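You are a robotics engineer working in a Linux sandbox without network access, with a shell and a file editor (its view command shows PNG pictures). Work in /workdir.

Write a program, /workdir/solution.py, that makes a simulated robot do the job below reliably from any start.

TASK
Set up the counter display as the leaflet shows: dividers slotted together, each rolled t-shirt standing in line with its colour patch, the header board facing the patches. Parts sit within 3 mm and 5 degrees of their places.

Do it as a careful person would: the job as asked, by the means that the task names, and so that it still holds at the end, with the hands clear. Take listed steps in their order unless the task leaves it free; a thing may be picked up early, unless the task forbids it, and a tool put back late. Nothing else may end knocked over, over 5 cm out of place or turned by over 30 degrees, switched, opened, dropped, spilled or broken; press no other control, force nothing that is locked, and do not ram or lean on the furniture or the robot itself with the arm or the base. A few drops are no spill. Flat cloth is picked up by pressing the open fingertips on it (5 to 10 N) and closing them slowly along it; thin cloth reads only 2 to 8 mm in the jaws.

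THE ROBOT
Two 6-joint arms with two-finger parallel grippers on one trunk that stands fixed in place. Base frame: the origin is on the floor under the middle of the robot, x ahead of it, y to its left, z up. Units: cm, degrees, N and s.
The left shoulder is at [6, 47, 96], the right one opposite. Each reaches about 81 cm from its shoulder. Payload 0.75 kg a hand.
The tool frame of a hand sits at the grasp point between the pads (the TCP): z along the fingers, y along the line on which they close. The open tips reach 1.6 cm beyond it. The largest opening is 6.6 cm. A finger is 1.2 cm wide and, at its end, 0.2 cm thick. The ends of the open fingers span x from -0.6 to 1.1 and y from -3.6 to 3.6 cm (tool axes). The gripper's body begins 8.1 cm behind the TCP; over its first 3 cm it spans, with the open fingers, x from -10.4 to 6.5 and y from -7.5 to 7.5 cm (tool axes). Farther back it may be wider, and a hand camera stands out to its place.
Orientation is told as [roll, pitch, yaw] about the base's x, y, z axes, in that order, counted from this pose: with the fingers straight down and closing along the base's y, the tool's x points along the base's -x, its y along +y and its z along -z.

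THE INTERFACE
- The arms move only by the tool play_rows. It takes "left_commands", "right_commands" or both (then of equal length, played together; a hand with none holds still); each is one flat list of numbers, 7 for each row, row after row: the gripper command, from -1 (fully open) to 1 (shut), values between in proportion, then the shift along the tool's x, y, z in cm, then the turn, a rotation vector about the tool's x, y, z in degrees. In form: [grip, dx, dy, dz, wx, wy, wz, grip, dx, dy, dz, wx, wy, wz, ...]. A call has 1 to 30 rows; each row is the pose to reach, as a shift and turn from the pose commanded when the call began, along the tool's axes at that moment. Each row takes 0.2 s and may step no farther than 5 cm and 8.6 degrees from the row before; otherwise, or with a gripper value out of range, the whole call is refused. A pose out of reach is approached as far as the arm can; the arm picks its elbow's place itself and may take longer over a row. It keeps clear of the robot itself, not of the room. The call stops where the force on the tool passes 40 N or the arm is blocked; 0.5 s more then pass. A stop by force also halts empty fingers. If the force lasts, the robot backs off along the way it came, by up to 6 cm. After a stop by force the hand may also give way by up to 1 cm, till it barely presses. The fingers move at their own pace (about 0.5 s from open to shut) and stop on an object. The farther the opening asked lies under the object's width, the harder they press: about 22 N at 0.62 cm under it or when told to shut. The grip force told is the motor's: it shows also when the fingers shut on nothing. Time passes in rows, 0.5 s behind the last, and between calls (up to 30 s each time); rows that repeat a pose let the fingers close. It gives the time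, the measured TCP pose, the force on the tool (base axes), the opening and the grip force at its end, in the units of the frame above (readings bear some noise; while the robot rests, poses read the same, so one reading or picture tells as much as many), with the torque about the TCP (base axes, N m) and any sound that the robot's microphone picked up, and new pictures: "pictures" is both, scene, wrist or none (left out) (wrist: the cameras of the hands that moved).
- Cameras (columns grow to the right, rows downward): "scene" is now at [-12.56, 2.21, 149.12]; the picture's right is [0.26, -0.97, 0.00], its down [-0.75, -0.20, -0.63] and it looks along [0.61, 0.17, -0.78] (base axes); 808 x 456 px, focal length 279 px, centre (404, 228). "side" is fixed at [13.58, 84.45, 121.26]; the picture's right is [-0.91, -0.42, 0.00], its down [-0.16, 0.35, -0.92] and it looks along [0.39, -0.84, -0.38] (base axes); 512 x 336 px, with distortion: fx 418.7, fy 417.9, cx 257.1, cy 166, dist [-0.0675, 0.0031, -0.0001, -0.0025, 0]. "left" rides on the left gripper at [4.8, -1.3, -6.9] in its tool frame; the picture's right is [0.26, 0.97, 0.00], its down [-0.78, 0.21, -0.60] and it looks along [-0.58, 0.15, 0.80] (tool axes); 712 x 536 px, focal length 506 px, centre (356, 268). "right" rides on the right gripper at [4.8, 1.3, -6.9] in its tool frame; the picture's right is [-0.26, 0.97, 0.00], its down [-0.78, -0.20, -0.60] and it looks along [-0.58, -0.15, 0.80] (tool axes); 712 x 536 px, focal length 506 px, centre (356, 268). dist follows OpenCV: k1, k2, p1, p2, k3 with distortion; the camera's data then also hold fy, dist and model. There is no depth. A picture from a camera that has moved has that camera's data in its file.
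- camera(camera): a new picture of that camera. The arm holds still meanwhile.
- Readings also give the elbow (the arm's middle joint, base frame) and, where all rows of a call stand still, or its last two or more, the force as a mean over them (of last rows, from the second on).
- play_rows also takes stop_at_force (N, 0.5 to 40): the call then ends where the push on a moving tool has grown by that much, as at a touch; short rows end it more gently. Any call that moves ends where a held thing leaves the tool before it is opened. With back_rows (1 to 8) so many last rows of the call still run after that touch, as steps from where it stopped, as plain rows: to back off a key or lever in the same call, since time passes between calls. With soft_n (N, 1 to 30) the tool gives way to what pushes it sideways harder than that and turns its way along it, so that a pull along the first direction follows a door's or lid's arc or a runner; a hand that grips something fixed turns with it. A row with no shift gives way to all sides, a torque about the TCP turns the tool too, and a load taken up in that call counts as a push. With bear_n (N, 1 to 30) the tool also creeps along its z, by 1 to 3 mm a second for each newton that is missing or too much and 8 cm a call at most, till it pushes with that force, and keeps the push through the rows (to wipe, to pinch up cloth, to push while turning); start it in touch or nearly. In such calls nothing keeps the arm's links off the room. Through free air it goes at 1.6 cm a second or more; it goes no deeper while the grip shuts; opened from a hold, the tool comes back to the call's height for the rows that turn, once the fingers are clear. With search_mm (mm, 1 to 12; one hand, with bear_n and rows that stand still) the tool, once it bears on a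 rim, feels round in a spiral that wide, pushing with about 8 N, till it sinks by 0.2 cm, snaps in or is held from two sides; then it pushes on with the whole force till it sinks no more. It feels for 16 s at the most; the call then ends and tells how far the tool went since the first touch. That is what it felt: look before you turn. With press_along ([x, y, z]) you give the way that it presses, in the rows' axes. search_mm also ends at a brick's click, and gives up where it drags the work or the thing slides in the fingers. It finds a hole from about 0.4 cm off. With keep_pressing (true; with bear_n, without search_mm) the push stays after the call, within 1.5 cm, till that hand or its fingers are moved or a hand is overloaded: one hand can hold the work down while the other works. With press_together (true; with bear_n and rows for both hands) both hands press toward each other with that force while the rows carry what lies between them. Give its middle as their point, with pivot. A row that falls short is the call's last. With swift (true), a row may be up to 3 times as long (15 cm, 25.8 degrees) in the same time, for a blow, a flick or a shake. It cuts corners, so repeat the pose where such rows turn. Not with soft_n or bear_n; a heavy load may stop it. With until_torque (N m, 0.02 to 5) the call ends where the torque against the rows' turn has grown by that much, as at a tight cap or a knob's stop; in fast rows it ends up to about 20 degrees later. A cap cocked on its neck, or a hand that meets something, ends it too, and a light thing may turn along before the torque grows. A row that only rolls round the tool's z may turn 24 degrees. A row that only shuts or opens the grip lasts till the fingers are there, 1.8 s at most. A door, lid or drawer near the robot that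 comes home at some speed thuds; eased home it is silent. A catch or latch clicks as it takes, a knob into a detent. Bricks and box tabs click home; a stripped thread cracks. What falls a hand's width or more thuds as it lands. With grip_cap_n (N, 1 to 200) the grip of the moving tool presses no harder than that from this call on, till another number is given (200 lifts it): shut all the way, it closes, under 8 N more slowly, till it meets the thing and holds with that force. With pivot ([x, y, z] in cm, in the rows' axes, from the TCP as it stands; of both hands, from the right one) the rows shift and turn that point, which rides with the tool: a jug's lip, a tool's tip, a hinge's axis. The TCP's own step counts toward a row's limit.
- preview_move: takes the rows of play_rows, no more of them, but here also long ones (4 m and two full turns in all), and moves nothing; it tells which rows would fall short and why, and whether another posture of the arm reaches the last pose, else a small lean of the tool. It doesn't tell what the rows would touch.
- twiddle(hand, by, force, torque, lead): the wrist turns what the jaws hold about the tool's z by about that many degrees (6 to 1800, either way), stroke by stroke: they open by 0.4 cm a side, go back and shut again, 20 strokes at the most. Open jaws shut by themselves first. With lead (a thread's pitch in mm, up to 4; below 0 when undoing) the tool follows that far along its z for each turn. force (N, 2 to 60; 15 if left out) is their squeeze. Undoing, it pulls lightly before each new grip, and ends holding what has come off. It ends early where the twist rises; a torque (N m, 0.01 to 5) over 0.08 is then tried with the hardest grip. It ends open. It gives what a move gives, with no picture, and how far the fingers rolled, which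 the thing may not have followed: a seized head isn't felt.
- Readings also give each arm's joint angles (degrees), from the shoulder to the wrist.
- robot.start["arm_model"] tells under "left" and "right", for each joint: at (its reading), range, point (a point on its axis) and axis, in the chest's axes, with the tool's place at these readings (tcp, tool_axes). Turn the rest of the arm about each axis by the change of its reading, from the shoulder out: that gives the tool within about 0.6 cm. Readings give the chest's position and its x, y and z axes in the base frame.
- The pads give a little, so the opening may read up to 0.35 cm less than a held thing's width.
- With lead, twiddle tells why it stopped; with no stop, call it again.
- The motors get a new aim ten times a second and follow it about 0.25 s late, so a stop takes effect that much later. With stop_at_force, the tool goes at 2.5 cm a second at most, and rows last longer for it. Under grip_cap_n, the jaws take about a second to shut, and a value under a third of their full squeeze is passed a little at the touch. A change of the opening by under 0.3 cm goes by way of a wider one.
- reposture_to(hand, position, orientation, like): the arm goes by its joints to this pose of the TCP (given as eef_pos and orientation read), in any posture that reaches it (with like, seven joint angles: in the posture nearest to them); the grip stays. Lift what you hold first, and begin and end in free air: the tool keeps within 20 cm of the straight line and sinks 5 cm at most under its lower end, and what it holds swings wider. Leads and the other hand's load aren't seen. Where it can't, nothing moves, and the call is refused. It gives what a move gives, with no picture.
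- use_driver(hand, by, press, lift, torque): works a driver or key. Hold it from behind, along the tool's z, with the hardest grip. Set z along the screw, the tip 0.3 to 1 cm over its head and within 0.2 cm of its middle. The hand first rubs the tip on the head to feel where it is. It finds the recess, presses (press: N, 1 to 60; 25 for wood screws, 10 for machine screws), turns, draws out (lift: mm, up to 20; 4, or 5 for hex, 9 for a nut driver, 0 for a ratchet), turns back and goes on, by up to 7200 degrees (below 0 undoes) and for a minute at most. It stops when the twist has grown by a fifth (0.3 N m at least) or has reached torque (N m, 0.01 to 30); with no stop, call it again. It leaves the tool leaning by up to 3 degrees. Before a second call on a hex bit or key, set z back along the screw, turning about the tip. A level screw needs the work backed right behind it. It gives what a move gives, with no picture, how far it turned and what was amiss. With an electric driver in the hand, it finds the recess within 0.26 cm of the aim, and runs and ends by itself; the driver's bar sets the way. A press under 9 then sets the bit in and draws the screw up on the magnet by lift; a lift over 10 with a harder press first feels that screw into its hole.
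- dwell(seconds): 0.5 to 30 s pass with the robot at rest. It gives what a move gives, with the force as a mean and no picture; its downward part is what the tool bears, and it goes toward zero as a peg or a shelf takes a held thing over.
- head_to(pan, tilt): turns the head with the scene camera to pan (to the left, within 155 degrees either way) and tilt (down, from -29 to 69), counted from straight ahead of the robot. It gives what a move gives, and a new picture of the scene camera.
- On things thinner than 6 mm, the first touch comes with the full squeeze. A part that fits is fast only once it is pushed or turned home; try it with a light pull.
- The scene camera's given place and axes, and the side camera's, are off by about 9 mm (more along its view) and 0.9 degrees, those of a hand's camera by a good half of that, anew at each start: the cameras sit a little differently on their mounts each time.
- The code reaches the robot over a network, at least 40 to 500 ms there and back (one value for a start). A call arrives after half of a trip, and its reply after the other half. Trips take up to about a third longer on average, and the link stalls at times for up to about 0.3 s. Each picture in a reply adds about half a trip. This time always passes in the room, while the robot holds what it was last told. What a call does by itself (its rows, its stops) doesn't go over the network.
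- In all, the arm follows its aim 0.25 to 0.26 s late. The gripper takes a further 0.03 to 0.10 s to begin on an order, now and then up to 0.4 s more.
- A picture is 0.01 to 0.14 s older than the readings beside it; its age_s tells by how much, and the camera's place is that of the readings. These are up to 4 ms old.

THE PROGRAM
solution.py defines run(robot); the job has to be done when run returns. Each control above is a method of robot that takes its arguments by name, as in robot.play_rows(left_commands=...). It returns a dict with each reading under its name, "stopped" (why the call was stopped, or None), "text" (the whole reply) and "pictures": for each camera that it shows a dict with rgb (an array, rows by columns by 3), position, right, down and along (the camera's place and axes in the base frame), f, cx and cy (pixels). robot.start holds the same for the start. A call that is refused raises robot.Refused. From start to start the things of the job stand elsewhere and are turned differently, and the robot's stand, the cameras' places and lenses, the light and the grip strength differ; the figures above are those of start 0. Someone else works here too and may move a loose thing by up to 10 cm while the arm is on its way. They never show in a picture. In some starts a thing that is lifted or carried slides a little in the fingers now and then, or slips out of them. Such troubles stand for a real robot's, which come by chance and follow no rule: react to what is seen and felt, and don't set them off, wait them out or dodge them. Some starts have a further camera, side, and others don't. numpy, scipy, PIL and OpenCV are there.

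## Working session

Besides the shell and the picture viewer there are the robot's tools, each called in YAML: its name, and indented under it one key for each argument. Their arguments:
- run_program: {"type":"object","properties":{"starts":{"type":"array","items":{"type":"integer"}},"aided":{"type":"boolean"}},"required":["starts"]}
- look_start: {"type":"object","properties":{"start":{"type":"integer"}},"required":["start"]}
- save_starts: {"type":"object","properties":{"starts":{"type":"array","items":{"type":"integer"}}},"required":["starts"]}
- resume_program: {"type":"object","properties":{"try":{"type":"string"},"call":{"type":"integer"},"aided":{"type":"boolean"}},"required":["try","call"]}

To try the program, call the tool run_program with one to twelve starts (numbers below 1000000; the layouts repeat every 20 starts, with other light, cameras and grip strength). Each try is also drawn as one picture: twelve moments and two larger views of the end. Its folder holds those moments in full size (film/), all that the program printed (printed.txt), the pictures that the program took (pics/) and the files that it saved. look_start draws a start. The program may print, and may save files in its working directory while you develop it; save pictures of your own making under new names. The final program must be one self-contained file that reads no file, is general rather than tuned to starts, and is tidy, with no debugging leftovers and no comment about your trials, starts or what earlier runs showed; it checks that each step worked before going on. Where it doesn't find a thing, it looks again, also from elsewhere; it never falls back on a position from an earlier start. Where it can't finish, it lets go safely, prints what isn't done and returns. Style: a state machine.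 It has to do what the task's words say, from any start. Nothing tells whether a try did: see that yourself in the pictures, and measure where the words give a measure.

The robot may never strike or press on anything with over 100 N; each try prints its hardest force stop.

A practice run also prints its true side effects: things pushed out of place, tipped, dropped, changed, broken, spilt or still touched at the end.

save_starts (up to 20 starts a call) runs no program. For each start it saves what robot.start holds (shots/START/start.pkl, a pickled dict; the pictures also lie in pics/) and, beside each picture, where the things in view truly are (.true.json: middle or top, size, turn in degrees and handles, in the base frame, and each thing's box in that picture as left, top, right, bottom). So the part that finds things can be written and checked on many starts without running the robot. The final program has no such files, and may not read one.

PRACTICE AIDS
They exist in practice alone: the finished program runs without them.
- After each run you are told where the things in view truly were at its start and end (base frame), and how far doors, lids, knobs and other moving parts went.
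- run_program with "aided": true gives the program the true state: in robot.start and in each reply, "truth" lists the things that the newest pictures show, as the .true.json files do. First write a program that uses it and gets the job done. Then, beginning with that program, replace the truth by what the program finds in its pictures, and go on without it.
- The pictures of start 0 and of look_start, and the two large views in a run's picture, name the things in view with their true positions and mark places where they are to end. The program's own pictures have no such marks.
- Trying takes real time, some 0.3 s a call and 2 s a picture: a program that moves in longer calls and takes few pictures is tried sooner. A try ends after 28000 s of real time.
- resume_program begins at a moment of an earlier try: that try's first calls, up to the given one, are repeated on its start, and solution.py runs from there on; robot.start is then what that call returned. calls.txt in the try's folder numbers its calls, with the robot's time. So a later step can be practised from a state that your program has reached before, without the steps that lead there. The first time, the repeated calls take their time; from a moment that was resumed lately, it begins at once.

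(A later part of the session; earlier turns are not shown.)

```bash
cd /workdir && cat src/e_plan.py
```

```text
# ---------------------------------------------------------------- planning

HOVER, HEADROOM = 1.5, 2.2
PRESS = 1.0  # a grip by the edges is planned so far short of where the fingertips end, since they may touch down
ALLOWED_MISFIT = 0.3, 5  # cm and degrees


class Place:
    """Where a part belongs, in the tray's frame."""

    def __init__(self, kind, x, y, yaw=0, column=None):
        self.kind, self.column = kind, column
        self.T = pose([x, y, TRAY_FLOOR]) @ turn(Z, yaw)
        self.setbacks = self.catches = 0

    def aim(self):
        """The header's slot is bevelled on its front side only, and so narrow that each try aims a little differently."""
        ahead = (0.14, 0.27, 0.03)[self.catches % 3] if self.kind == 'header board' else 0
        return pose(-ahead * X) @ self.T

    def tolerance(self):
        """The share of the allowed misfit that is accepted.  A margin is kept, which shrinks with each setback."""
        return min((0.7 if self.kind == 't-shirt' else 0.9) + 0.1 * self.setbacks, 1.1)

    def __str__(self):
        return '%s at (%.1f, %.1f) in the tray' % (self.kind, *self.T[:2, 3])


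def leaflet():
    """The leaflet's steps, each as a list of places."""
    return [[Place('long divider', GRID_X + s * PITCH / 2, 0) for s in (1, -1)],
            [Place('short divider', GRID_X, s * PITCH, 90) for s in (1, 0, -1)],
            [Place('t-shirt', GRID_X + s * PITCH, y, column=c) for c, y in enumerate(COLUMNS) for s in (1, 0, -1)],
            [Place('header board', HEADER_X, 0)]]


def alike_turns(kind):
    """The turns about its upright axis after which a part fits its place as before."""
    return {'t-shirt': range(0, 360, 10), 'header board': [0]}.get(kind, [0, 180])


def misfit(part, target):
    """How far (cm) and by how many degrees a part is from a pose on a floor, under which it can't be."""
    T, middle = part.pose(), part.shape.height / 2 * Z
    if part.kind == 't-shirt':
        angle = np.arccos(min(abs(T[:3, 2] @ target[:3, 2]), 1))
    else:
        angle = min(norm(gap(T, target @ turn(Z, a))[3:]) for a in alike_turns(part.kind))
    shift = apply(T, middle) - apply(target, middle)
    return norm([*shift[:2], max(shift[2], 0)]), np.degrees(angle)


def thickness(kind):
    return 2 * ROLL_RADIUS if kind == 't-shirt' else BOARD


def approach_width(kind):
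    return 2.6 if kind.endswith('divider') else OPEN


def release_width(kind):
    return thickness(kind) + 0.8


def swing_room(kind):
    """Extra room under a part that is carried: it may slide in the fingers, and a divider may swing one end far down."""
    return 7.0 if kind.endswith('divider') else 0.8


def lies(kind, T):
    return T[2, 2] < (0.8 if kind == 't-shirt' else 0.6)


def slanted(yaw, slant):
    """The pose of a roll whose middle is at the origin, and that leans by slant towards the bearing yaw (degrees)."""
    return turn(Z, yaw) @ turn(Y, slant) @ pose(-ROLL_HEIGHT / 2 * Z)


@lru_cache(maxsize=None)
def grips(kind, lying):
    """Ways to pinch a part near its top, cheapest first: cost and tool pose in the part's frame.

    Deep ones cost less, since they still hold after a slide.  A lying roll may be pinched at any slant."""
    shape, ways = SHAPES[kind], []
    if lying:
        for tilt, depth in product(range(-75, 96, 5), (1.9, 3.2, 4.5)):
            ways.append((abs(tilt) / 45 + depth - 1.9, pose((shape.height - depth) * Z) @ leaning(0, tilt)))
    elif kind == 't-shirt':
        for tilt, depth in product(range(0, 41, 4), (2.7, 2.3, 1.9)):
            ways.append(((tilt / 20) ** 2 + 2.7 - depth, pose((shape.height - depth) * Z) @ leaning(0, tilt)))
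    else:
        alongs = np.arange(-1, shape.length / 2 - 1.5, 0.5)
        for side, tilt, along, depth in product((1, -1), range(0, 66, 5), alongs, (2.6, 2.1, 1.6, 1.1)):
            if kind != 'long divider' or shape.off_notches(along):
                grip = pose([0, side * along, shape.height - depth]) @ leaning(-90 * side, tilt)
                ways.append((tilt / 20 + (along / 3) ** 2 / 2 + 3 * (2.6 - depth) ** 2, grip))
    return sorted(((cost, grip @ pose(-PADS)) for cost, grip in ways), key=lambda way: way[0])


@lru_cache(maxsize=None)
def edge_grips(kind):
    """Ways to take a fallen divider across its width, cheapest first.  One near its end leaves room for the other hand."""
    shape, ways = SHAPES[kind], []
    alongs = [y for y in np.arange(1, shape.length - 1, 0.5) - shape.length / 2 if shape.off_notches(y)]
    for side, tilt, roll, along in product((1, -1), range(-30, 41, 10), range(-30, 31, 15), alongs):
        face = pose([0, side * along, shape.height / 2]) @ turn(Y, 90) @ leaning(90 * side, tilt, roll)
        depth = 0.45 + shape.height / 2 * abs(np.sin(np.radians(roll))) - PRESS
        cost = abs(tilt) / 20 + (roll / 20) ** 2 + ((abs(along) - 4) / 4) ** 2 + (along > 0)
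        ways.append((cost, face @ pose([-PADS[0], 0, depth - TIP])))
    return sorted(ways, key=lambda way: way[0])


def bounds(shape, T):
    corners = apply(T, shape.corners)
    return corners.min(0), corners.max(0)


def separation(a, A, b, B):
    """About how far shape a at A is from shape b at B; negative if they overlap."""
    M = inv(B) @ A
    return min(b.distance(apply(M, a.skin)).min(), a.distance(apply(inv(M), b.skin)).min())


def clearance(these, those):
    """The least separation between two lists of shapes with their poses."""
    return min(separation(*a, *b) for a in these for b in those)


class Move:
    """One arm takes a part at source with a grip and brings it to target."""

    def __init__(self, cost, arm, part, grip, source, target):
        self.cost, self.arm, self.part = cost, arm, part
        self.grip, self.source, self.target = grip, source, target
        self.by_edges = abs(grip[2, 1]) > 0.5

    def holds(self):
        """Whether the jaws are as far apart as the part is thick, or wide."""
        if self.by_edges:
            return 0.7 < self.arm.width / self.part.shape.height < 1.07
        width = thickness(self.part.kind)
        return -0.2 - width / 15 < self.arm.width - width < 0.3


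def cheapest_of(moves):
    return min(filter(None, moves), key=lambda move: move.cost, default=None)


class Planner:
    """Chooses grips and ways that are in reach and clear of the things in the world."""

    def __init__(self, world, tray):
        self.world, self.tray, self.ground = world, tray, None

    def floor(self):
        return self.tray.T[2, 3]

    def mark_ground(self):
        """Notes the ground that the things cover: the only part of the counter that is known to be free of others."""
        corners = np.vstack([apply(thing.pose(), thing.shape.corners) for thing in self.world.things])
        self.ground = ConvexHull(corners[:, :2]).equations

    def on_ground(self, point, margin):
        return on_counter(point) and (self.ground is None or (self.ground @ [*point[:2], 1]).max() < margin)

    def over_tray(self, T):
        return (np.abs(apply(inv(self.tray.T), T[:3, 3])[:2]) < (TRAY_X, TRAY_Y)).all()

    def upset(self, part):
        """Whether a part leans, or rests on anything higher than the tray's floor."""
        return part.pose()[2, 2] < 0.997 or part.pose()[2, 3] > self.floor() + TRAY_FLOOR + 0.4

    def resting(self, skip=None):
        things = [t for t in self.world.things if t is not skip and not t.holder]
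        return [(t.shape, t.pose(), *bounds(t.shape, t.pose())) for t in things]

    def room(self, movers, obstacles, plenty=2.0):
        """The least distance, up to plenty, from the moving shapes to obstacles and counter."""
        for shape, T in movers:
            low, high = bounds(shape, T)
            plenty = min(plenty, low[2] - self.floor())
            for other, at, other_low, other_high in obstacles:
                if max((low - other_high).max(), (other_low - high).max()) < plenty:
                    plenty = min(plenty, separation(shape, T, other, at))
        return plenty

    def overlap(self, part):
        """How deep a part would be inside other things, as a share of its thickness."""
        T = raised(part.pose(), 0.5)
        return -min(separation(part.shape, T, shape, at) for shape, at, _, _ in self.resting(part)) / thickness(part.kind)

    def hand(self, arm, tool, width):
        return [(finger_shape(round(width, 1)), tool), (arm.body, tool)]

    def clear_lift(self, part, T):
        """How far a part at T has to rise to be above everything next to it."""
        low, high = bounds(part.shape, T)
        tops = [top[2] for _, _, foot, top in self.resting(part)
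                if max((low - top)[:2].max(), (foot - high)[:2].max()) < 2.0]
        return max(tops + [self.floor() + 1.2]) + HOVER - low[2]

    def stance(self, arm, grip, obstacles, poses, openings, lift):
        """The cost of the best of these alike poses for holding a part with a grip, and that pose."""
        rated, best = [], (np.inf, None)
        for T in poses:
            tool = T @ grip
            swing = wrap(bearing(np.cross(tool[:3, 1], Z)) - bearing(tool[:3, 3] - arm.shoulder))
            if tool[2, 2] < 0 and abs(swing) < 100 and max(arm.stretch(tool), arm.stretch(raised(tool, lift))) < REACH:
                rated.append(((swing / 70) ** 2, T))
        for cost, T in sorted(rated, key=lambda entry: entry[0]):
            tool = T @ grip
            if cost < best[0]:
                cost += max(arm.strain(tool), arm.strain(raised(tool, lift)))
            if cost < best[0]:
                hands = [piece for T in (tool, tool @ pose(-3 * Z)) for width in openings for piece in self.hand(arm, T, width)]
                room = self.room(hands, obstacles, 1.0)
                cost += ((1 - room) / 0.4) ** 2 if room > 0.1 else np.inf
            if cost < best[0]:
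                best = cost, T
        return best

    def end(self, part, poses, *openings):
        """One end of a move: all poses that are alike there, the fingers' openings, and the lift above it."""
        alike = [T @ turn(Z, angle) for T in poses for angle in alike_turns(part.kind)]
        return alike, openings, self.clear_lift(part, poses[0])

    def best_grip(self, arm, part, ways, *ends):
        """The move, from the last of these ends to the first, with the grip that suits them best; or None."""
        obstacles, best, least = self.resting(part), None, np.inf
        for cost, grip in ways:
            if cost >= least:
                break
            chosen = []
            for end in ends:
                if cost < least:
                    extra, T = self.stance(arm, grip, obstacles, *end)
                    cost += extra
                    chosen.append(T)
            if cost < least and separation(arm.body, grip, part.shape, np.eye(4)) > 0.3:
                best, least = Move(cost, arm, part, grip, chosen[-1], chosen[0]), cost
        return best

    def best_move(self, arm, part, source, target):
        """The cheapest way for an arm to bring a part from source to target, or None."""
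        lying = part.kind == 't-shirt' and lies(part.kind, source)
        sources = [source, source @ pose(ROLL_HEIGHT * Z) @ turn(X, 180)] if lying else [source]
        return self.best_grip(arm, part, grips(part.kind, lying), self.end(part, [target], release_width(part.kind)),
                              self.end(part, sources, approach_width(part.kind)))

    def pick_up(self, boards):
        """The best move that takes a fallen divider among these boards by its edges, or None."""
        dividers = [t for t in boards if t.kind.endswith('divider') and self.upset(t)]
        return cheapest_of(self.best_grip(arm, t, edge_grips(t.kind), self.end(t, [t.pose()], OPEN, t.shape.height))
                           for t in dividers for arm in self.world.arms)

    def hand_over(self, taker, part, target):
        """A move that takes a part from the other hand, where both arms are at ease, to target; or None."""
        giver, held = part.holder, inv(part.T)
        ways = (way for way in grips(part.kind, False)
                if clearance(self.hand(giver, held, OPEN), self.hand(taker, way[1], OPEN)) > 3)
        move = self.best_grip(taker, part, ways, self.end(part, [target], release_width(part.kind)))
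        if not move:
            return None
        rated, obstacles = [], self.resting()
        for rotation in Rotation.random(2000, self.world.random).as_matrix():
            T = pose(self.tray.T[:3, 3] + [-5, 0, 19], rotation) @ pose(-part.shape.height / 2 * Z)
            stances = [(giver, T @ held), (taker, T @ move.grip), (taker, T @ move.grip @ pose(-8 * Z))]
            if all(tool[2, 2] < -0.35 and arm.stretch(tool) < REACH - 1 for arm, tool in stances):
                rated.append((sum(arm.strain(tool) for arm, tool in stances) + 5 * T[2, 1] ** 2, T))
        for cost, T in sorted(rated, key=lambda entry: entry[0]):
            hulls = giver.hull(T @ held), taker.hull(T @ move.grip)
            if cost < np.inf and clearance(*hulls) > 2.8 and self.room([*hulls[0], *hulls[1], (part.shape, T)], obstacles) >= 2:
                return Move(move.cost + cost, taker, part, move.grip, T, move.target)
        return None

    def tipped(self, part):
        """Poses into which the closing fingers can tip a board: the header upright, a divider that stands free either way."""
        T = part.pose()
        if part.kind == 'header board' and norm(T[:2, 2]) * part.shape.height < 2.8:
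            return [pose(T[:3, 3]) @ turn(Z, bearing(T[:3, 1]) - 90)]
        if part.kind.endswith('divider') and self.upset(part) and not part.tray:
            return [T @ pose(4 * Z) @ turn(Y, angle) @ pose(-4 * Z) for angle in (-22, 22)]
        return []

    def cheapest(self, parts, target):
        """The best move of any of these parts as it is found, or else as it can be tipped; or None."""
        def best(sources):
            return cheapest_of(self.best_move(arm, part, source, target)
                               for part in parts for source in sources(part) for arm in self.world.arms)
        return best(lambda part: [part.pose()]) or best(self.tipped)

    def allows(self, arm, part, target):
        """Whether an arm can set down at target the part that it holds, as it now sits in the fingers."""
        tool = target @ inv(part.T)
        hand = self.hand(arm, tool, release_width(part.kind))
        return arm.strain(tool) < np.inf and self.room(hand, self.resting(), 1.0) > -0.2

    def free_spots(self, attitude):
        """Up to three poses for a roll on the counter, well apart and as near to both shoulders as they can be."""
        spots = [pose([x, y, self.floor()]) @ attitude
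                 for x, y in product(np.arange(*COUNTER_X, 0.5), np.arange(-20, 20)) if self.on_ground([x, y], 0.5)]
        obstacles, free = self.resting(), []
        for T in sorted(spots, key=self.remoteness):
            if len(free) < 3 and all(norm(gap(T, other)[:2]) > 7 for other in free):
                if self.room([(SHAPES['t-shirt'], raised(T, 2.0))], obstacles) >= 1.9:
                    free.append(T)
        return free

    def remoteness(self, T):
        return max(norm(T[:2, 3] - arm.shoulder[:2]) for arm in self.world.arms)

    def relay(self, rolls):
        """A move that stands a roll up, or brings it nearer to both shoulders, or else lays it down off the tray."""
        for T in self.free_spots(np.eye(4)):
            move = self.cheapest([roll for roll in rolls if roll.tray or lies(roll.kind, roll.pose())
                                  or self.remoteness(roll.pose()) > self.remoteness(T) + 2], T)
            if move:
                return move
        moves = (self.cheapest([roll for roll in rolls if roll.tray], T)
                 for yaw in (60, -60) for T in self.free_spots(raised(slanted(yaw, 90), ROLL_RADIUS)))
        return next(filter(None, moves), None)

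    def within_reach(self, arm, T, origin=None):
        """T, drawn towards the shoulder till it is in easy reach, or no farther out than the pose it is reached from."""
        reach = max(REACH - 1, 0 if origin is None else arm.stretch(origin) + 0.01)
        inward = (arm.shoulder - apply(T, WRIST)) * [1, 1, 0]
        poses = (pose(inward * share) @ T for share in np.arange(0, 0.7, 0.002))
        return next((near for near in poses if arm.stretch(near) < reach), T)

    def withdrawn(self, arm, T, distance):
        """A tool pose drawn back along the fingers."""
        return self.within_reach(arm, T @ pose(-distance * Z), T)

    def way(self, arm, goal, width, load=None):
        """Tool poses that lead up, across and down to a goal, over whatever stands between.

        Wide turns go by way of the joints' middle angles, so that the joints keep within their ranges."""
        start, obstacles = arm.tool(), self.resting()

        def movers(T):
            hanging = [(load.shape, raised(T @ load.T, -swing_room(load.kind)))] if load else []
            return self.hand(arm, T, width) + hanging
        for height in max(start[2, 3], goal[2, 3]) + np.arange(0, 15):
            up, down = (arm.angles(self.within_reach(arm, raised(T, height - T[2, 3]), T), q).clip(*USED.T)
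                        for T, q in ((start, arm.q), (goal, arm.zero)))
            across = [arm.tool(q) for q in np.linspace(up, down, int(np.abs(down - up).max() / np.radians(110)) + 2)]
            if all(self.room(movers(T), obstacles, HEADROOM) >= HEADROOM for T in along(across, 1.5)):
                break
        return [T for T in across if min(way_length(T, start), way_length(T, goal)) > 0.3] + [goal]

    def crowds(self, arm, way, other, margin):
        """Whether a way takes an arm within a margin of the other one, and nearer to it than it is."""
        hull = other.hull(other.tool())
        gaps = [clearance(arm.hull(T), hull) for T in along([arm.tool(), *way], 4)]
        return min(gaps) < min(margin, gaps[0] - 0.3)

    def viewpoint(self, arm, point, swing, tilt, roll, distance):
        """A tool pose, well above the things, whose camera has a point in the clear part of its picture."""
        R = leaning(bearing(point - arm.shoulder) + arm.side * swing, tilt, roll)
        sight = np.array([-0.47, 0.13 * arm.side, 0.87])
        T = pose(point) @ R @ pose(-arm.mount.T[:3, 3] - distance * sight)
        return self.within_reach(arm, raised(T, max(0, self.floor() + 22 - T[2, 3])))
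```

```bash
cd /workdir && cat src/g_job.py
```

```text
# ---------------------------------------------------------------- the job

# Viewpoints: how far beyond the tray and to the arm's own side of it the hand looks, swing, tilt, roll, distance.
REST_VIEW, DISTANT_VIEW = (0, 0, 0, 25, 0, 43), (0, 0, 0, 25, 0, 58)
TRAY_VIEWS = [REST_VIEW, (0, 0, -28, 2, 0, 30), (0, 0, 25, 18, 10, 30),
              (0, 10, -45, 20, -10, 36), (0, 13, 15, -5, 0, 40)]
SUPPLY_VIEWS = [(-4, 28, -40, 5, 0, 38), (-6, 28, 5, -8, 0, 42), (-4, 28, 35, 12, 0, 38)]
FURTHER_VIEWS = [(-14, 20, 0, -5, 0, 40), (-14, 4, -20, 5, 0, 40), (-6, 40, 20, 0, 0, 42), (6, 26, 0, 10, 0, 42)]

PATIENCE = 5  # setbacks at one place before the job is given up
NUDGED = spread([0.08, 0.08, 0], [0, 0, 0.25])
# Ways in which a part may slip while it is carried or lowered: a swing about the pads (degrees) and the size of a slide.
CARRY_SLIPS = [(0, 2), (0, 6)] + [(sign * swing, 5) for swing in (15, 30, 45) for sign in (1, -1)]
ROLL_SLIPS, BOARD_SLIPS = [(0, 0.2), (0, 5)], [(0, 1), (0, 5)]
# The way down into the tray: height of the part's foot over its place, pace and sway.
ROLL_STAGES = [(ENTRY - 1.2, 0.4, 0), (-0.1, 0.6, 0)]
BOARD_STAGES = [(ENTRY - 0.9, 0.075, 0.17), (ENTRY - 2.4, 0.15, 0.12), (1.5, 0.18, 0.12), (-0.05, 0.18, 0.12)]


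class Job:
    """Each state is a method that does one step, checks it, and returns the next state.

    find_tray -> survey -> choose -> reach -> grasp -> carry -> align -> insert -> seat -> release -> choose ...
    After each of the leaflet's steps comes inspect, and at the end finish -> report.
    A step that fails leads to recover, search or put_back.  A divider that has fallen over is picked up by its edges
    and changes hands: grasp -> carry -> offer -> take_over -> carry.
    """

    def __init__(self, robot):
        self.robot = robot
        self.arms = [Arm(name, robot.start) for name in ('left', 'right')]
        self.drivers = {arm: Driver(robot, arm, self.arms) for arm in self.arms}
        self.world, self.tray = World(self.arms), Thing('tray', np.eye(4))
        self.world.add(self.tray, spread(2, [0, 0, 1.5]))
        self.first_belief = self.world.belief.snapshot()
        self.steps = leaflet()
        self.places = sum(self.steps, [])
        self.planner = Planner(self.world, self.tray)
        self.scout = Scout(self.world, self.planner, self.places)
        self.place = self.places[0]
        self.move = self.arm = self.driver = self.part = None
        self.grip = self.spin = self.hover = self.into_tray = self.offered = None

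    def run(self):
        state = self.find_tray
        while state:
            try:
                state = state()
            except (Stopped, self.robot.Refused) as why:
                hopeless = state == self.finish or self.place.setbacks > PATIENCE + 2
                state = self.setback(why, self.report if hopeless else self.recover)

    # ---- helpers

    def setback(self, why, state):
        print('%s: %s' % (self.place, why))
        trace('SETBACK', self.place, why)
        self.place.setbacks += 1
        return state

    def exhausted(self):
        return self.place.setbacks > PATIENCE

    def other(self, arm):
        return next(a for a in self.arms if a is not arm)

    def load(self, arm):
        return next((t for t in self.world.things if t.holder is arm), None)

    def fits(self, part, place, tolerance=None):
        if (part.kind, part.column) != (place.kind, place.column):
            return False
        return np.divide(misfit(part, self.tray.T @ place.T), ALLOWED_MISFIT).max() < (tolerance or place.tolerance())

    def empty(self, places, tolerance=None):
        return [place for place in places if not any(self.fits(t, place, tolerance) for t in self.world.things)]

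    def target(self):
        return self.tray.T @ self.place.aim() @ self.spin if self.into_tray else self.move.target

    def over_target(self, height):
        return raised(self.target(), height) @ inv(self.part.T)

    def lag(self, height):
        """By how much the higher end of the held part stands above this height over its target."""
        miss = gap(self.part.pose(), raised(self.target(), height))
        return miss[2] + norm(miss[3:5]) * self.part.shape.length / 2

    def begin(self, place, move, into_tray):
        """Makes a move the present one."""
        self.place, self.move, self.into_tray = place, move, into_tray
        self.part, self.arm, self.driver = move.part, move.arm, self.drivers[move.arm]
        self.spin = inv(self.tray.T @ place.aim()) @ move.target
        self.grip = inv(self.part.pose()) @ move.source @ move.grip

    def attach(self, T):
        """Notes that the fingers have shut on the part at T, and so have drawn it to their middle."""
        part = self.part
        part.put(T, holder=self.arm)
        part.T = pose(-Y * apply(part.T @ self.move.grip, PADS)[1]) @ part.T
        pinched = spread(0.05, [0.6, 0.6, 0 if part.kind == 't-shirt' else 0.6])
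        self.world.belief.reset(part, fallen(part.kind) if self.move.by_edges else pinched)

    def draw_back(self, arm, opening):
        """Opens a hand that is near something, at least so far, and draws it back along its fingers."""
        self.drivers[arm].grip(max(opening, arm.width + 0.9))
        self.drivers[arm].move(self.planner.withdrawn(arm, arm.tool(), 8), pace=1.0)

    def way(self, arm, goal):
        self.drivers[arm].anchor()
        return self.planner.way(arm, goal, max(arm.width, self.drivers[arm].opening), self.load(arm))

    def travel(self, arm, goal, *onward, picture=False):
        """Brings a hand to a goal.  The other arm draws back if it is near the way there, or the poses onward."""
        way, other = self.way(arm, goal), self.other(arm)
        if self.planner.crowds(arm, [*way, *onward], other, 5):
            self.stand_by(other, DISTANT_VIEW)
            if self.planner.crowds(arm, [*way, *onward], other, 2):
                raise Stopped('the other arm is in the way')
        return self.drivers[arm].move(*way, picture=picture)

    def viewpoint(self, arm, ahead, aside, *view):
        return self.planner.viewpoint(arm, self.tray.T[:3, 3] + [ahead, arm.side * aside, 6], *view)

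    def look_from(self, arm, view):
        return self.travel(arm, self.viewpoint(arm, *view), picture=True)

    def rest(self, arm):
        """Takes an arm out of the way, to where its camera overlooks the tray."""
        goal = self.viewpoint(arm, *REST_VIEW)
        if way_length(arm.tool(), goal) > 3:
            self.travel(arm, goal)
        if self.drivers[arm].opening < OPEN and not self.load(arm):
            self.drivers[arm].grip(OPEN)

    def stand_by(self, arm, view):
        """Takes the idle arm to a view of the tray, if the working one leaves room for that."""
        goal = self.viewpoint(arm, *view)
        if way_length(arm.tool(), goal) > 3:
            way = self.way(arm, goal)
            if not self.planner.crowds(arm, way, self.other(arm), 2.5):
                self.drivers[arm].move(*way)

    def tour(self, viewpoints, enough=0.45):
        """Looks with each free hand, follows the tray, and forgets the parts that aren't where they were.

        enough is the support that a part outside the tray needs to be kept."""
        world, views = self.world, []
        for arm in self.arms:
            self.rest(arm)
        for arm in [a for a in self.arms if not self.load(a)]:
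            for viewpoint in viewpoints:
                views.append(self.look_from(arm, viewpoint))
                world.belief.widen(self.tray, NUDGED)
                if not shows(world.absorb(views[-1], world.things), self.tray) and viewpoint in TRAY_VIEWS:
                    if self.scout.locate_tray(views[-1:], [self.planner.floor()], spread([0.5, 0.5, 0], [0, 0, 2])):
                        world.belief.reset(self.tray, 6 * NUDGED)
                        world.absorb(views[-1], [self.tray])
            self.rest(arm)
        for part in [t for t in world.things if not t.holder and any(t.kind == step[0].kind for step in self.steps)]:
            share, count = world.support(views, part)
            trace('check', part.kind, part.pose()[:3, 3], share, count)
            if share < (0.45 if part.tray else enough) and count > 100:
                world.things.remove(part)
        return views

    def watch(self, slips, own_camera=False):
        """A hand looks for the held part, trying ways in which it may have slipped till one is plainly right.

        Returns whether the tray is seen, and whether the part is."""
        world, part, results = self.world, self.part, []
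        view, before = self.drivers[self.arm if own_camera else self.other(self.arm)].look(), world.belief.snapshot()
        for swing, slide in slips:
            part.T = pose(PADS) @ turn(Y, swing) @ pose(-PADS) @ part.T
            about_pads = adjoint(inv(part.T) @ pose(PADS))
            doubt = about_pads @ spread([0.2 * slide, 0.02, 0.2 * slide], [0.3, 2 * slide, 0.3]) @ about_pads.T
            if part.kind == 't-shirt':
                doubt[5] = doubt[:, 5] = 0
            world.belief.widen(part, doubt)
            world.belief.widen(self.tray, NUDGED)
            seen = world.absorb(view, [self.tray, part])
            share, count = seen.get(part, (0, 0))
            results.append((share - 0.12 * bool(results), world.belief.snapshot()))
            world.belief.restore(before)
            if not own_camera and not shows(seen, self.tray):
                return False, False
            if share > 0.75 or len(results) == 1 and count < 60:
                break
        share, best = max(results, key=lambda result: result[0])
        if share >= ENOUGH:
            world.belief.restore(best)
        return shows(seen, self.tray), share >= ENOUGH

    def let_go(self, goal):
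        """Opens the fingers a little on a part that is down at goal, and draws them back.  Returns their view from there."""
        part, driver = self.part, self.driver
        stands_free = part.kind == 't-shirt' and not lies(part.kind, goal)
        part.put(goal if stands_free else part.pose(), tray=self.tray if self.planner.over_tray(goal) else None)
        self.world.belief.reset(part, standing(part.kind) if stands_free else spread(0.15, 1))
        driver.grip(OPEN if self.move.by_edges else release_width(part.kind))
        driver.move(self.planner.withdrawn(self.arm, self.arm.tool(), 3.5), pace=0.8)
        driver.opening = approach_width(part.kind)
        return driver.move(self.planner.withdrawn(self.arm, self.arm.tool(), 5.5), picture=True)

    # ---- states: finding the things

    def find_tray(self):
        """Finds the tray roughly with the head's camera."""
        if self.exhausted():
            return self.report
        self.world.belief.restore(self.first_belief)
        del self.world.things[1:]
        for pan in (0, 25, -25):
            view = View(self.robot.head_to(pan=pan, tilt=50)['pictures']['scene'], None, self.arms)
            if self.scout.locate_tray([view], (70, 76, 82), spread([2, 0.8, 2.5], [0, 0, 2])):
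                return self.survey
        for arm in self.arms:
            self.drivers[arm].move(pose(5 * arm.side * Y) @ arm.tool())
        return self.setback('the tray is not in sight', self.find_tray)

    def survey(self):
        """Calibrates each arm on the tray and finds the parts."""
        world, views, supply = self.world, [], []
        for arm in self.arms:
            self.rest(arm)
        for arm in self.arms:
            views += [self.look_from(arm, viewpoint) for viewpoint in TRAY_VIEWS]
            if world.calibrate(views[-len(TRAY_VIEWS):], self.tray) < 0.6:
                self.rest(arm)
                return self.setback('the %s hand does not make out the tray' % arm.name, self.find_tray)
            for viewpoint in SUPPLY_VIEWS:
                views.append(self.look_from(arm, viewpoint))
                world.absorb(views[-1], [self.tray], enough=0.68)
            supply += views[-len(SUPPLY_VIEWS):]
            self.rest(arm)
        self.scout.learn_colours(views)
        self.scout.detect(supply, upsets=False)
        world.belief.reset(self.tray, spread(0, 0))
        for arm in self.arms:
            arm.doubt(world.belief, 2.0)
        world.refine(views)
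        self.planner.mark_ground()
        return self.search if self.scout.missing() else self.choose

    def search(self):
        """Looks the whole counter over for what is missing or has been moved."""
        if not self.exhausted():
            self.scout.detect(self.tour(TRAY_VIEWS[:3] + SUPPLY_VIEWS + FURTHER_VIEWS, enough=0.68), upsets=True)
        return self.carry if self.part and self.part.holder else self.choose

    # ---- states: moving one part

    def choose(self):
        """Picks the next place, and the part, arm and grip for it.  What is amiss comes first."""
        if self.exhausted():
            return self.finish
        step = self.steps[0]
        empty = self.empty(step)
        if not empty:
            return self.inspect
        loose = [t for t in self.world.things if t.kind == step[0].kind and not any(self.fits(t, p) for p in step)]
        for part in [t for t in loose if t.tray][:1]:
            self.place = min((p for p in empty if p.column == part.column), key=lambda p: norm(gap(p.T, part.T)[:3]))
            self.setback('it is %.2f cm and %.1f degrees off' % misfit(part, self.tray.T @ self.place.T), None)
            loose, empty = [part], [self.place]
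        upset = [t for t in loose if t.kind.endswith('divider') and self.planner.upset(t)]
        for choice, place in product(filter(None, (upset, loose)), empty):
            parts = [t for t in choice if t.column == place.column]
            direct = self.planner.cheapest([t for t in parts if not lies(t.kind, t.pose())], self.tray.T @ place.aim())
            move = direct or (self.planner.relay if place.kind == 't-shirt' else self.planner.pick_up)(parts)
            if move:
                self.begin(place, move, into_tray=move is direct)
                return self.reach
        self.place = empty[0]
        return self.setback('no part is found that can be brought there', self.search)

    def reach(self):
        """Brings the hand near the part, and checks that the part and those around it are still there."""
        part = self.part
        self.rest(self.other(self.arm))
        self.driver.opening = OPEN if self.move.by_edges else approach_width(part.kind)
        goal = part.pose() @ self.grip
        lifted = raised(goal, self.planner.clear_lift(part, part.pose()))
        view = self.travel(self.arm, self.planner.withdrawn(self.arm, goal, 8), goal, lifted, picture=True)
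        self.world.belief.widen(part, 0.2 * standing(part.kind))
        seen = self.world.absorb(view, [part])
        if not shows(seen, part) or any(share < 0.25 and count > 60 for t, (share, count) in seen.items() if not t.tray):
            return self.setback('a part is not where it was', self.search)
        return self.grasp

    def grasp(self):
        """Pinches the part and lifts it clear of its neighbours."""
        part, driver = self.part, self.driver
        goal = part.pose() @ self.grip
        self.move.source = goal @ inv(self.move.grip)
        lift = self.planner.clear_lift(part, self.move.source)
        driver.move(goal, pace=1.2)
        if not driver.settle(goal, 0.22 if part.kind == 't-shirt' else 0.15):
            return self.setback('the hand does not get to the part', self.recover)
        if self.move.by_edges:
            driver.move(goal @ pose(PRESS * Z), pace=0.2)
        driver.grip(0, LIGHT_SQUEEZE if self.move.by_edges else FULL_SQUEEZE)
        if not self.move.holds():
            return self.setback('the fingers have missed the part', self.recover)
        self.attach(self.move.source)
        driver.move(raised(goal, lift), pace=1.2)
        return self.carry

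    def carry(self):
        if not self.move.holds():
            return self.setback('the part has slipped out', self.recover)
        if self.exhausted():
            return self.put_back
        if self.move.by_edges:
            return self.offer
        if not self.planner.allows(self.arm, self.part, self.target()):
            return self.setback('this grip no longer suits the place', self.put_back)
        self.hover = self.planner.clear_lift(self.part, self.target())
        over = self.over_target(self.hover)
        high = self.planner.within_reach(self.arm, raised(over, swing_room(self.part.kind)), over)
        self.travel(self.arm, high, over, self.over_target(0))
        return self.align

    def align(self):
        """Measures how the part sits in the fingers, and brings it just over its opening."""
        if not self.move.holds():
            return self.carry
        self.stand_by(self.other(self.arm), REST_VIEW)
        tray_seen, part_seen = self.watch(CARRY_SLIPS)
        if self.into_tray and not tray_seen:
            return self.setback('the tray is not where it was', self.search)
        if self.into_tray and not part_seen:
            return self.setback('the part is not made out in the fingers', self.put_back)
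        if not self.planner.allows(self.arm, self.part, self.target()):
            return self.carry
        self.world.absorb(self.driver.move(self.over_target(self.hover), pace=1.2, picture=True), [self.tray, self.part])
        goal = self.over_target(ENTRY * self.into_tray + 0.6)
        self.driver.move(goal, pace=0.8)
        if self.into_tray and not self.driver.settle(goal, 0.18 if self.part.kind == 't-shirt' else 0.1):
            self.driver.move(self.over_target(self.hover), pace=0.8)
            return self.setback('the part does not get over its place', self.carry)
        return self.insert

    def insert(self):
        """Lowers the part in stages, and backs out if it catches."""
        stages, slips = (ROLL_STAGES, ROLL_SLIPS) if self.part.kind == 't-shirt' else (BOARD_STAGES, BOARD_SLIPS)
        for height, pace, sway in stages if self.into_tray else [(-0.1, 0.3, 0)]:
            self.driver.move(self.over_target(height), pace=pace, sway=sway)
            if not self.move.holds():
                return self.carry
            self.watch(slips)
            lag = self.lag(height)
            trace('down', height, 'lag', lag, 'part', _dg(gap(self.part.pose(), raised(self.target(), height))), 'tray', self.tray.T[:3, 3], bearing(self.tray.T[:3, 0]), 'w', self.arm.width)
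            if lag > 0.7:
                self.driver.move(self.over_target(height + lag), self.over_target(self.hover), pace=0.3, sway=0.12)
                self.place.catches += 1
                return self.setback('the part catches on its way in', self.carry)
        return self.seat if self.into_tray else self.release

    def seat(self):
        """Pushes a board home, or sets a roll down anew till it is in the middle of its cell."""
        shift = np.zeros(3)
        for tolerance in (0.12, 0.13, 0.15, 0.18):
            miss = gap(self.part.pose(), self.target())[:3] * [1, 1, 0]
            trace('seat', miss, self.lag(0))
            if self.part.kind == 't-shirt' and norm(miss) > tolerance:
                shift -= 0.4 * miss
                self.driver.move(*[pose(shift) @ self.over_target(height) for height in (1.2, -0.1)], pace=0.5)
            elif self.part.kind != 't-shirt' and self.lag(0) > 0.1 + tolerance:
                self.driver.move(self.over_target(-0.3), pace=0.05, sway=0.1)
                self.watch(BOARD_SLIPS)
        return self.release

    def release(self):
        """Lets go, and measures with both hands' cameras where the part has ended up."""
        world, part = self.world, self.part
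        views = [self.let_go(self.target()), self.drivers[self.other(self.arm)].look()]
        world.belief.widen(self.tray, NUDGED)
        seen = [shows(world.absorb(view, [self.tray, part]), part) for view in views[::-1]]
        trace('placed', part.kind, seen, misfit(part, self.target()), _dg(gap(part.pose(), self.target())))
        return self.choose if any(seen) else self.setback('the part is not seen where it was set down', self.search)

    def inspect(self):
        """Measures the parts of one of the leaflet's steps again, since each may have nudged the others."""
        step = self.steps[0]
        for part in self.world.things:
            if part.kind == step[0].kind:
                self.world.belief.widen(part, spread(0.08, 0 if part.kind == 't-shirt' else 0.4))
        self.tour(TRAY_VIEWS[:3])
        trace('inspected', [min(misfit(t, self.tray.T @ p.T) for t in self.world.things) for p in step])
        if not self.empty(step):
            self.steps.pop(0)
        return self.choose if self.steps else self.finish

    # ---- states: when something has gone wrong, and the end

    def offer(self):
        """Holds a divider that has been picked up by its edges out to the other hand."""
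        part, taker = self.part, self.other(self.arm)
        self.stand_by(taker, DISTANT_VIEW)
        if not self.watch(CARRY_SLIPS, own_camera=True)[1]:
            return self.setback('the part is not made out in the fingers', self.put_back)
        places = {self.planner.hand_over(taker, part, self.tray.T @ p.aim()): p for p in self.empty(self.steps[0])}
        move = cheapest_of(places)
        if not move:
            return self.setback('the other hand cannot take the part over', self.put_back)
        trace('offer', places[move], 'cost', move.cost, 'grip', move.grip[:3, 3], 'tilt', np.degrees(np.arccos(-move.grip[2, 2])), 'held', inv(part.T)[:3, 3])
        self.offered = places[move], move
        self.travel(self.arm, move.source @ inv(part.T))
        if not self.move.holds() or not self.watch(CARRY_SLIPS, own_camera=True)[1]:
            return self.setback('the part has moved in the fingers', self.carry)
        return self.take_over

    def take_over(self):
        """The other hand pinches the divider that is held out to it, and the first one lets go."""
        part, giver, (place, move) = self.part, self.arm, self.offered
        taker, goal = self.drivers[move.arm], part.pose() @ move.grip
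        taker.opening = approach_width(part.kind)
        way = self.way(move.arm, self.planner.withdrawn(move.arm, goal, 8))
        if move.arm.strain(goal) == np.inf or self.planner.crowds(move.arm, [*way, goal], giver, 2):
            return self.setback('the other hand cannot get at the part', self.carry)
        with suppress(Stopped):
            view = taker.move(*way, picture=True)
            self.world.belief.widen(part, 0.3 * fallen(part.kind))
            if shows(self.world.absorb(view, [part]), part):
                goal = part.pose() @ move.grip
                taker.move(goal, pace=1.2)
                if taker.settle(goal, 0.15):
                    taker.grip(0)
        if not move.holds():
            self.draw_back(move.arm, approach_width(part.kind))
            return self.setback('the other hand does not get hold of the part', self.carry)
        move.source = raised(move.target, ENTRY)
        self.begin(place, move, into_tray=True)
        self.attach(part.pose())
        self.draw_back(giver, OPEN)
        self.stand_by(giver, DISTANT_VIEW)
        return self.carry

    def recover(self):
        """Gets the hand clear after a stop or a miss, and goes on with the part if it still has it."""
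        if self.planner.ground is None:
            return self.find_tray
        part, arm = self.part, self.arm
        if part and part.holder and self.move.holds():
            self.driver.move(raised(arm.tool(), max(self.planner.clear_lift(part, part.pose()), 0)), pace=0.5)
            return self.carry
        if part and part.holder:
            self.lose(part)
        if part and arm.tool()[2, 3] < self.planner.floor() + 20:
            self.draw_back(arm, approach_width(part.kind))
        return self.search

    def lose(self, part):
        """A board dropped on its way into the tray is looked for along that way; anything else, all over."""
        if part.kind != 't-shirt' and self.into_tray and norm(gap(part.pose(), self.target())[:2]) < 1.5:
            part.put(self.target(), tray=self.tray)
            self.world.belief.reset(part, spread([0.1, 0.2, 1.5], [3, 1, 0.5]))
        else:
            part.put(part.pose())
            self.world.things.remove(part)

    def put_back(self):
        """Sets the held part down where it came from.  If it hangs too askew for that, the counter presses it level."""
        part, source = self.part, self.move.source
        if not self.planner.allows(self.arm, part, source):
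            part.T = inv(self.move.grip)
        over = raised(source, self.planner.clear_lift(part, source)) @ inv(part.T)
        self.travel(self.arm, over)
        self.driver.settle(over, 0.1)
        with suppress(Stopped):
            self.driver.move(source @ inv(part.T), pace=0.2, sway=0.1)
        self.let_go(source)
        return self.choose

    def finish(self):
        for arm in self.arms:
            self.rest(arm)
        return self.report

    def report(self):
        for place in self.empty(self.places, tolerance=1):
            print('Not done:', place)
        return None


def run(robot):
    Job(robot).run()
```

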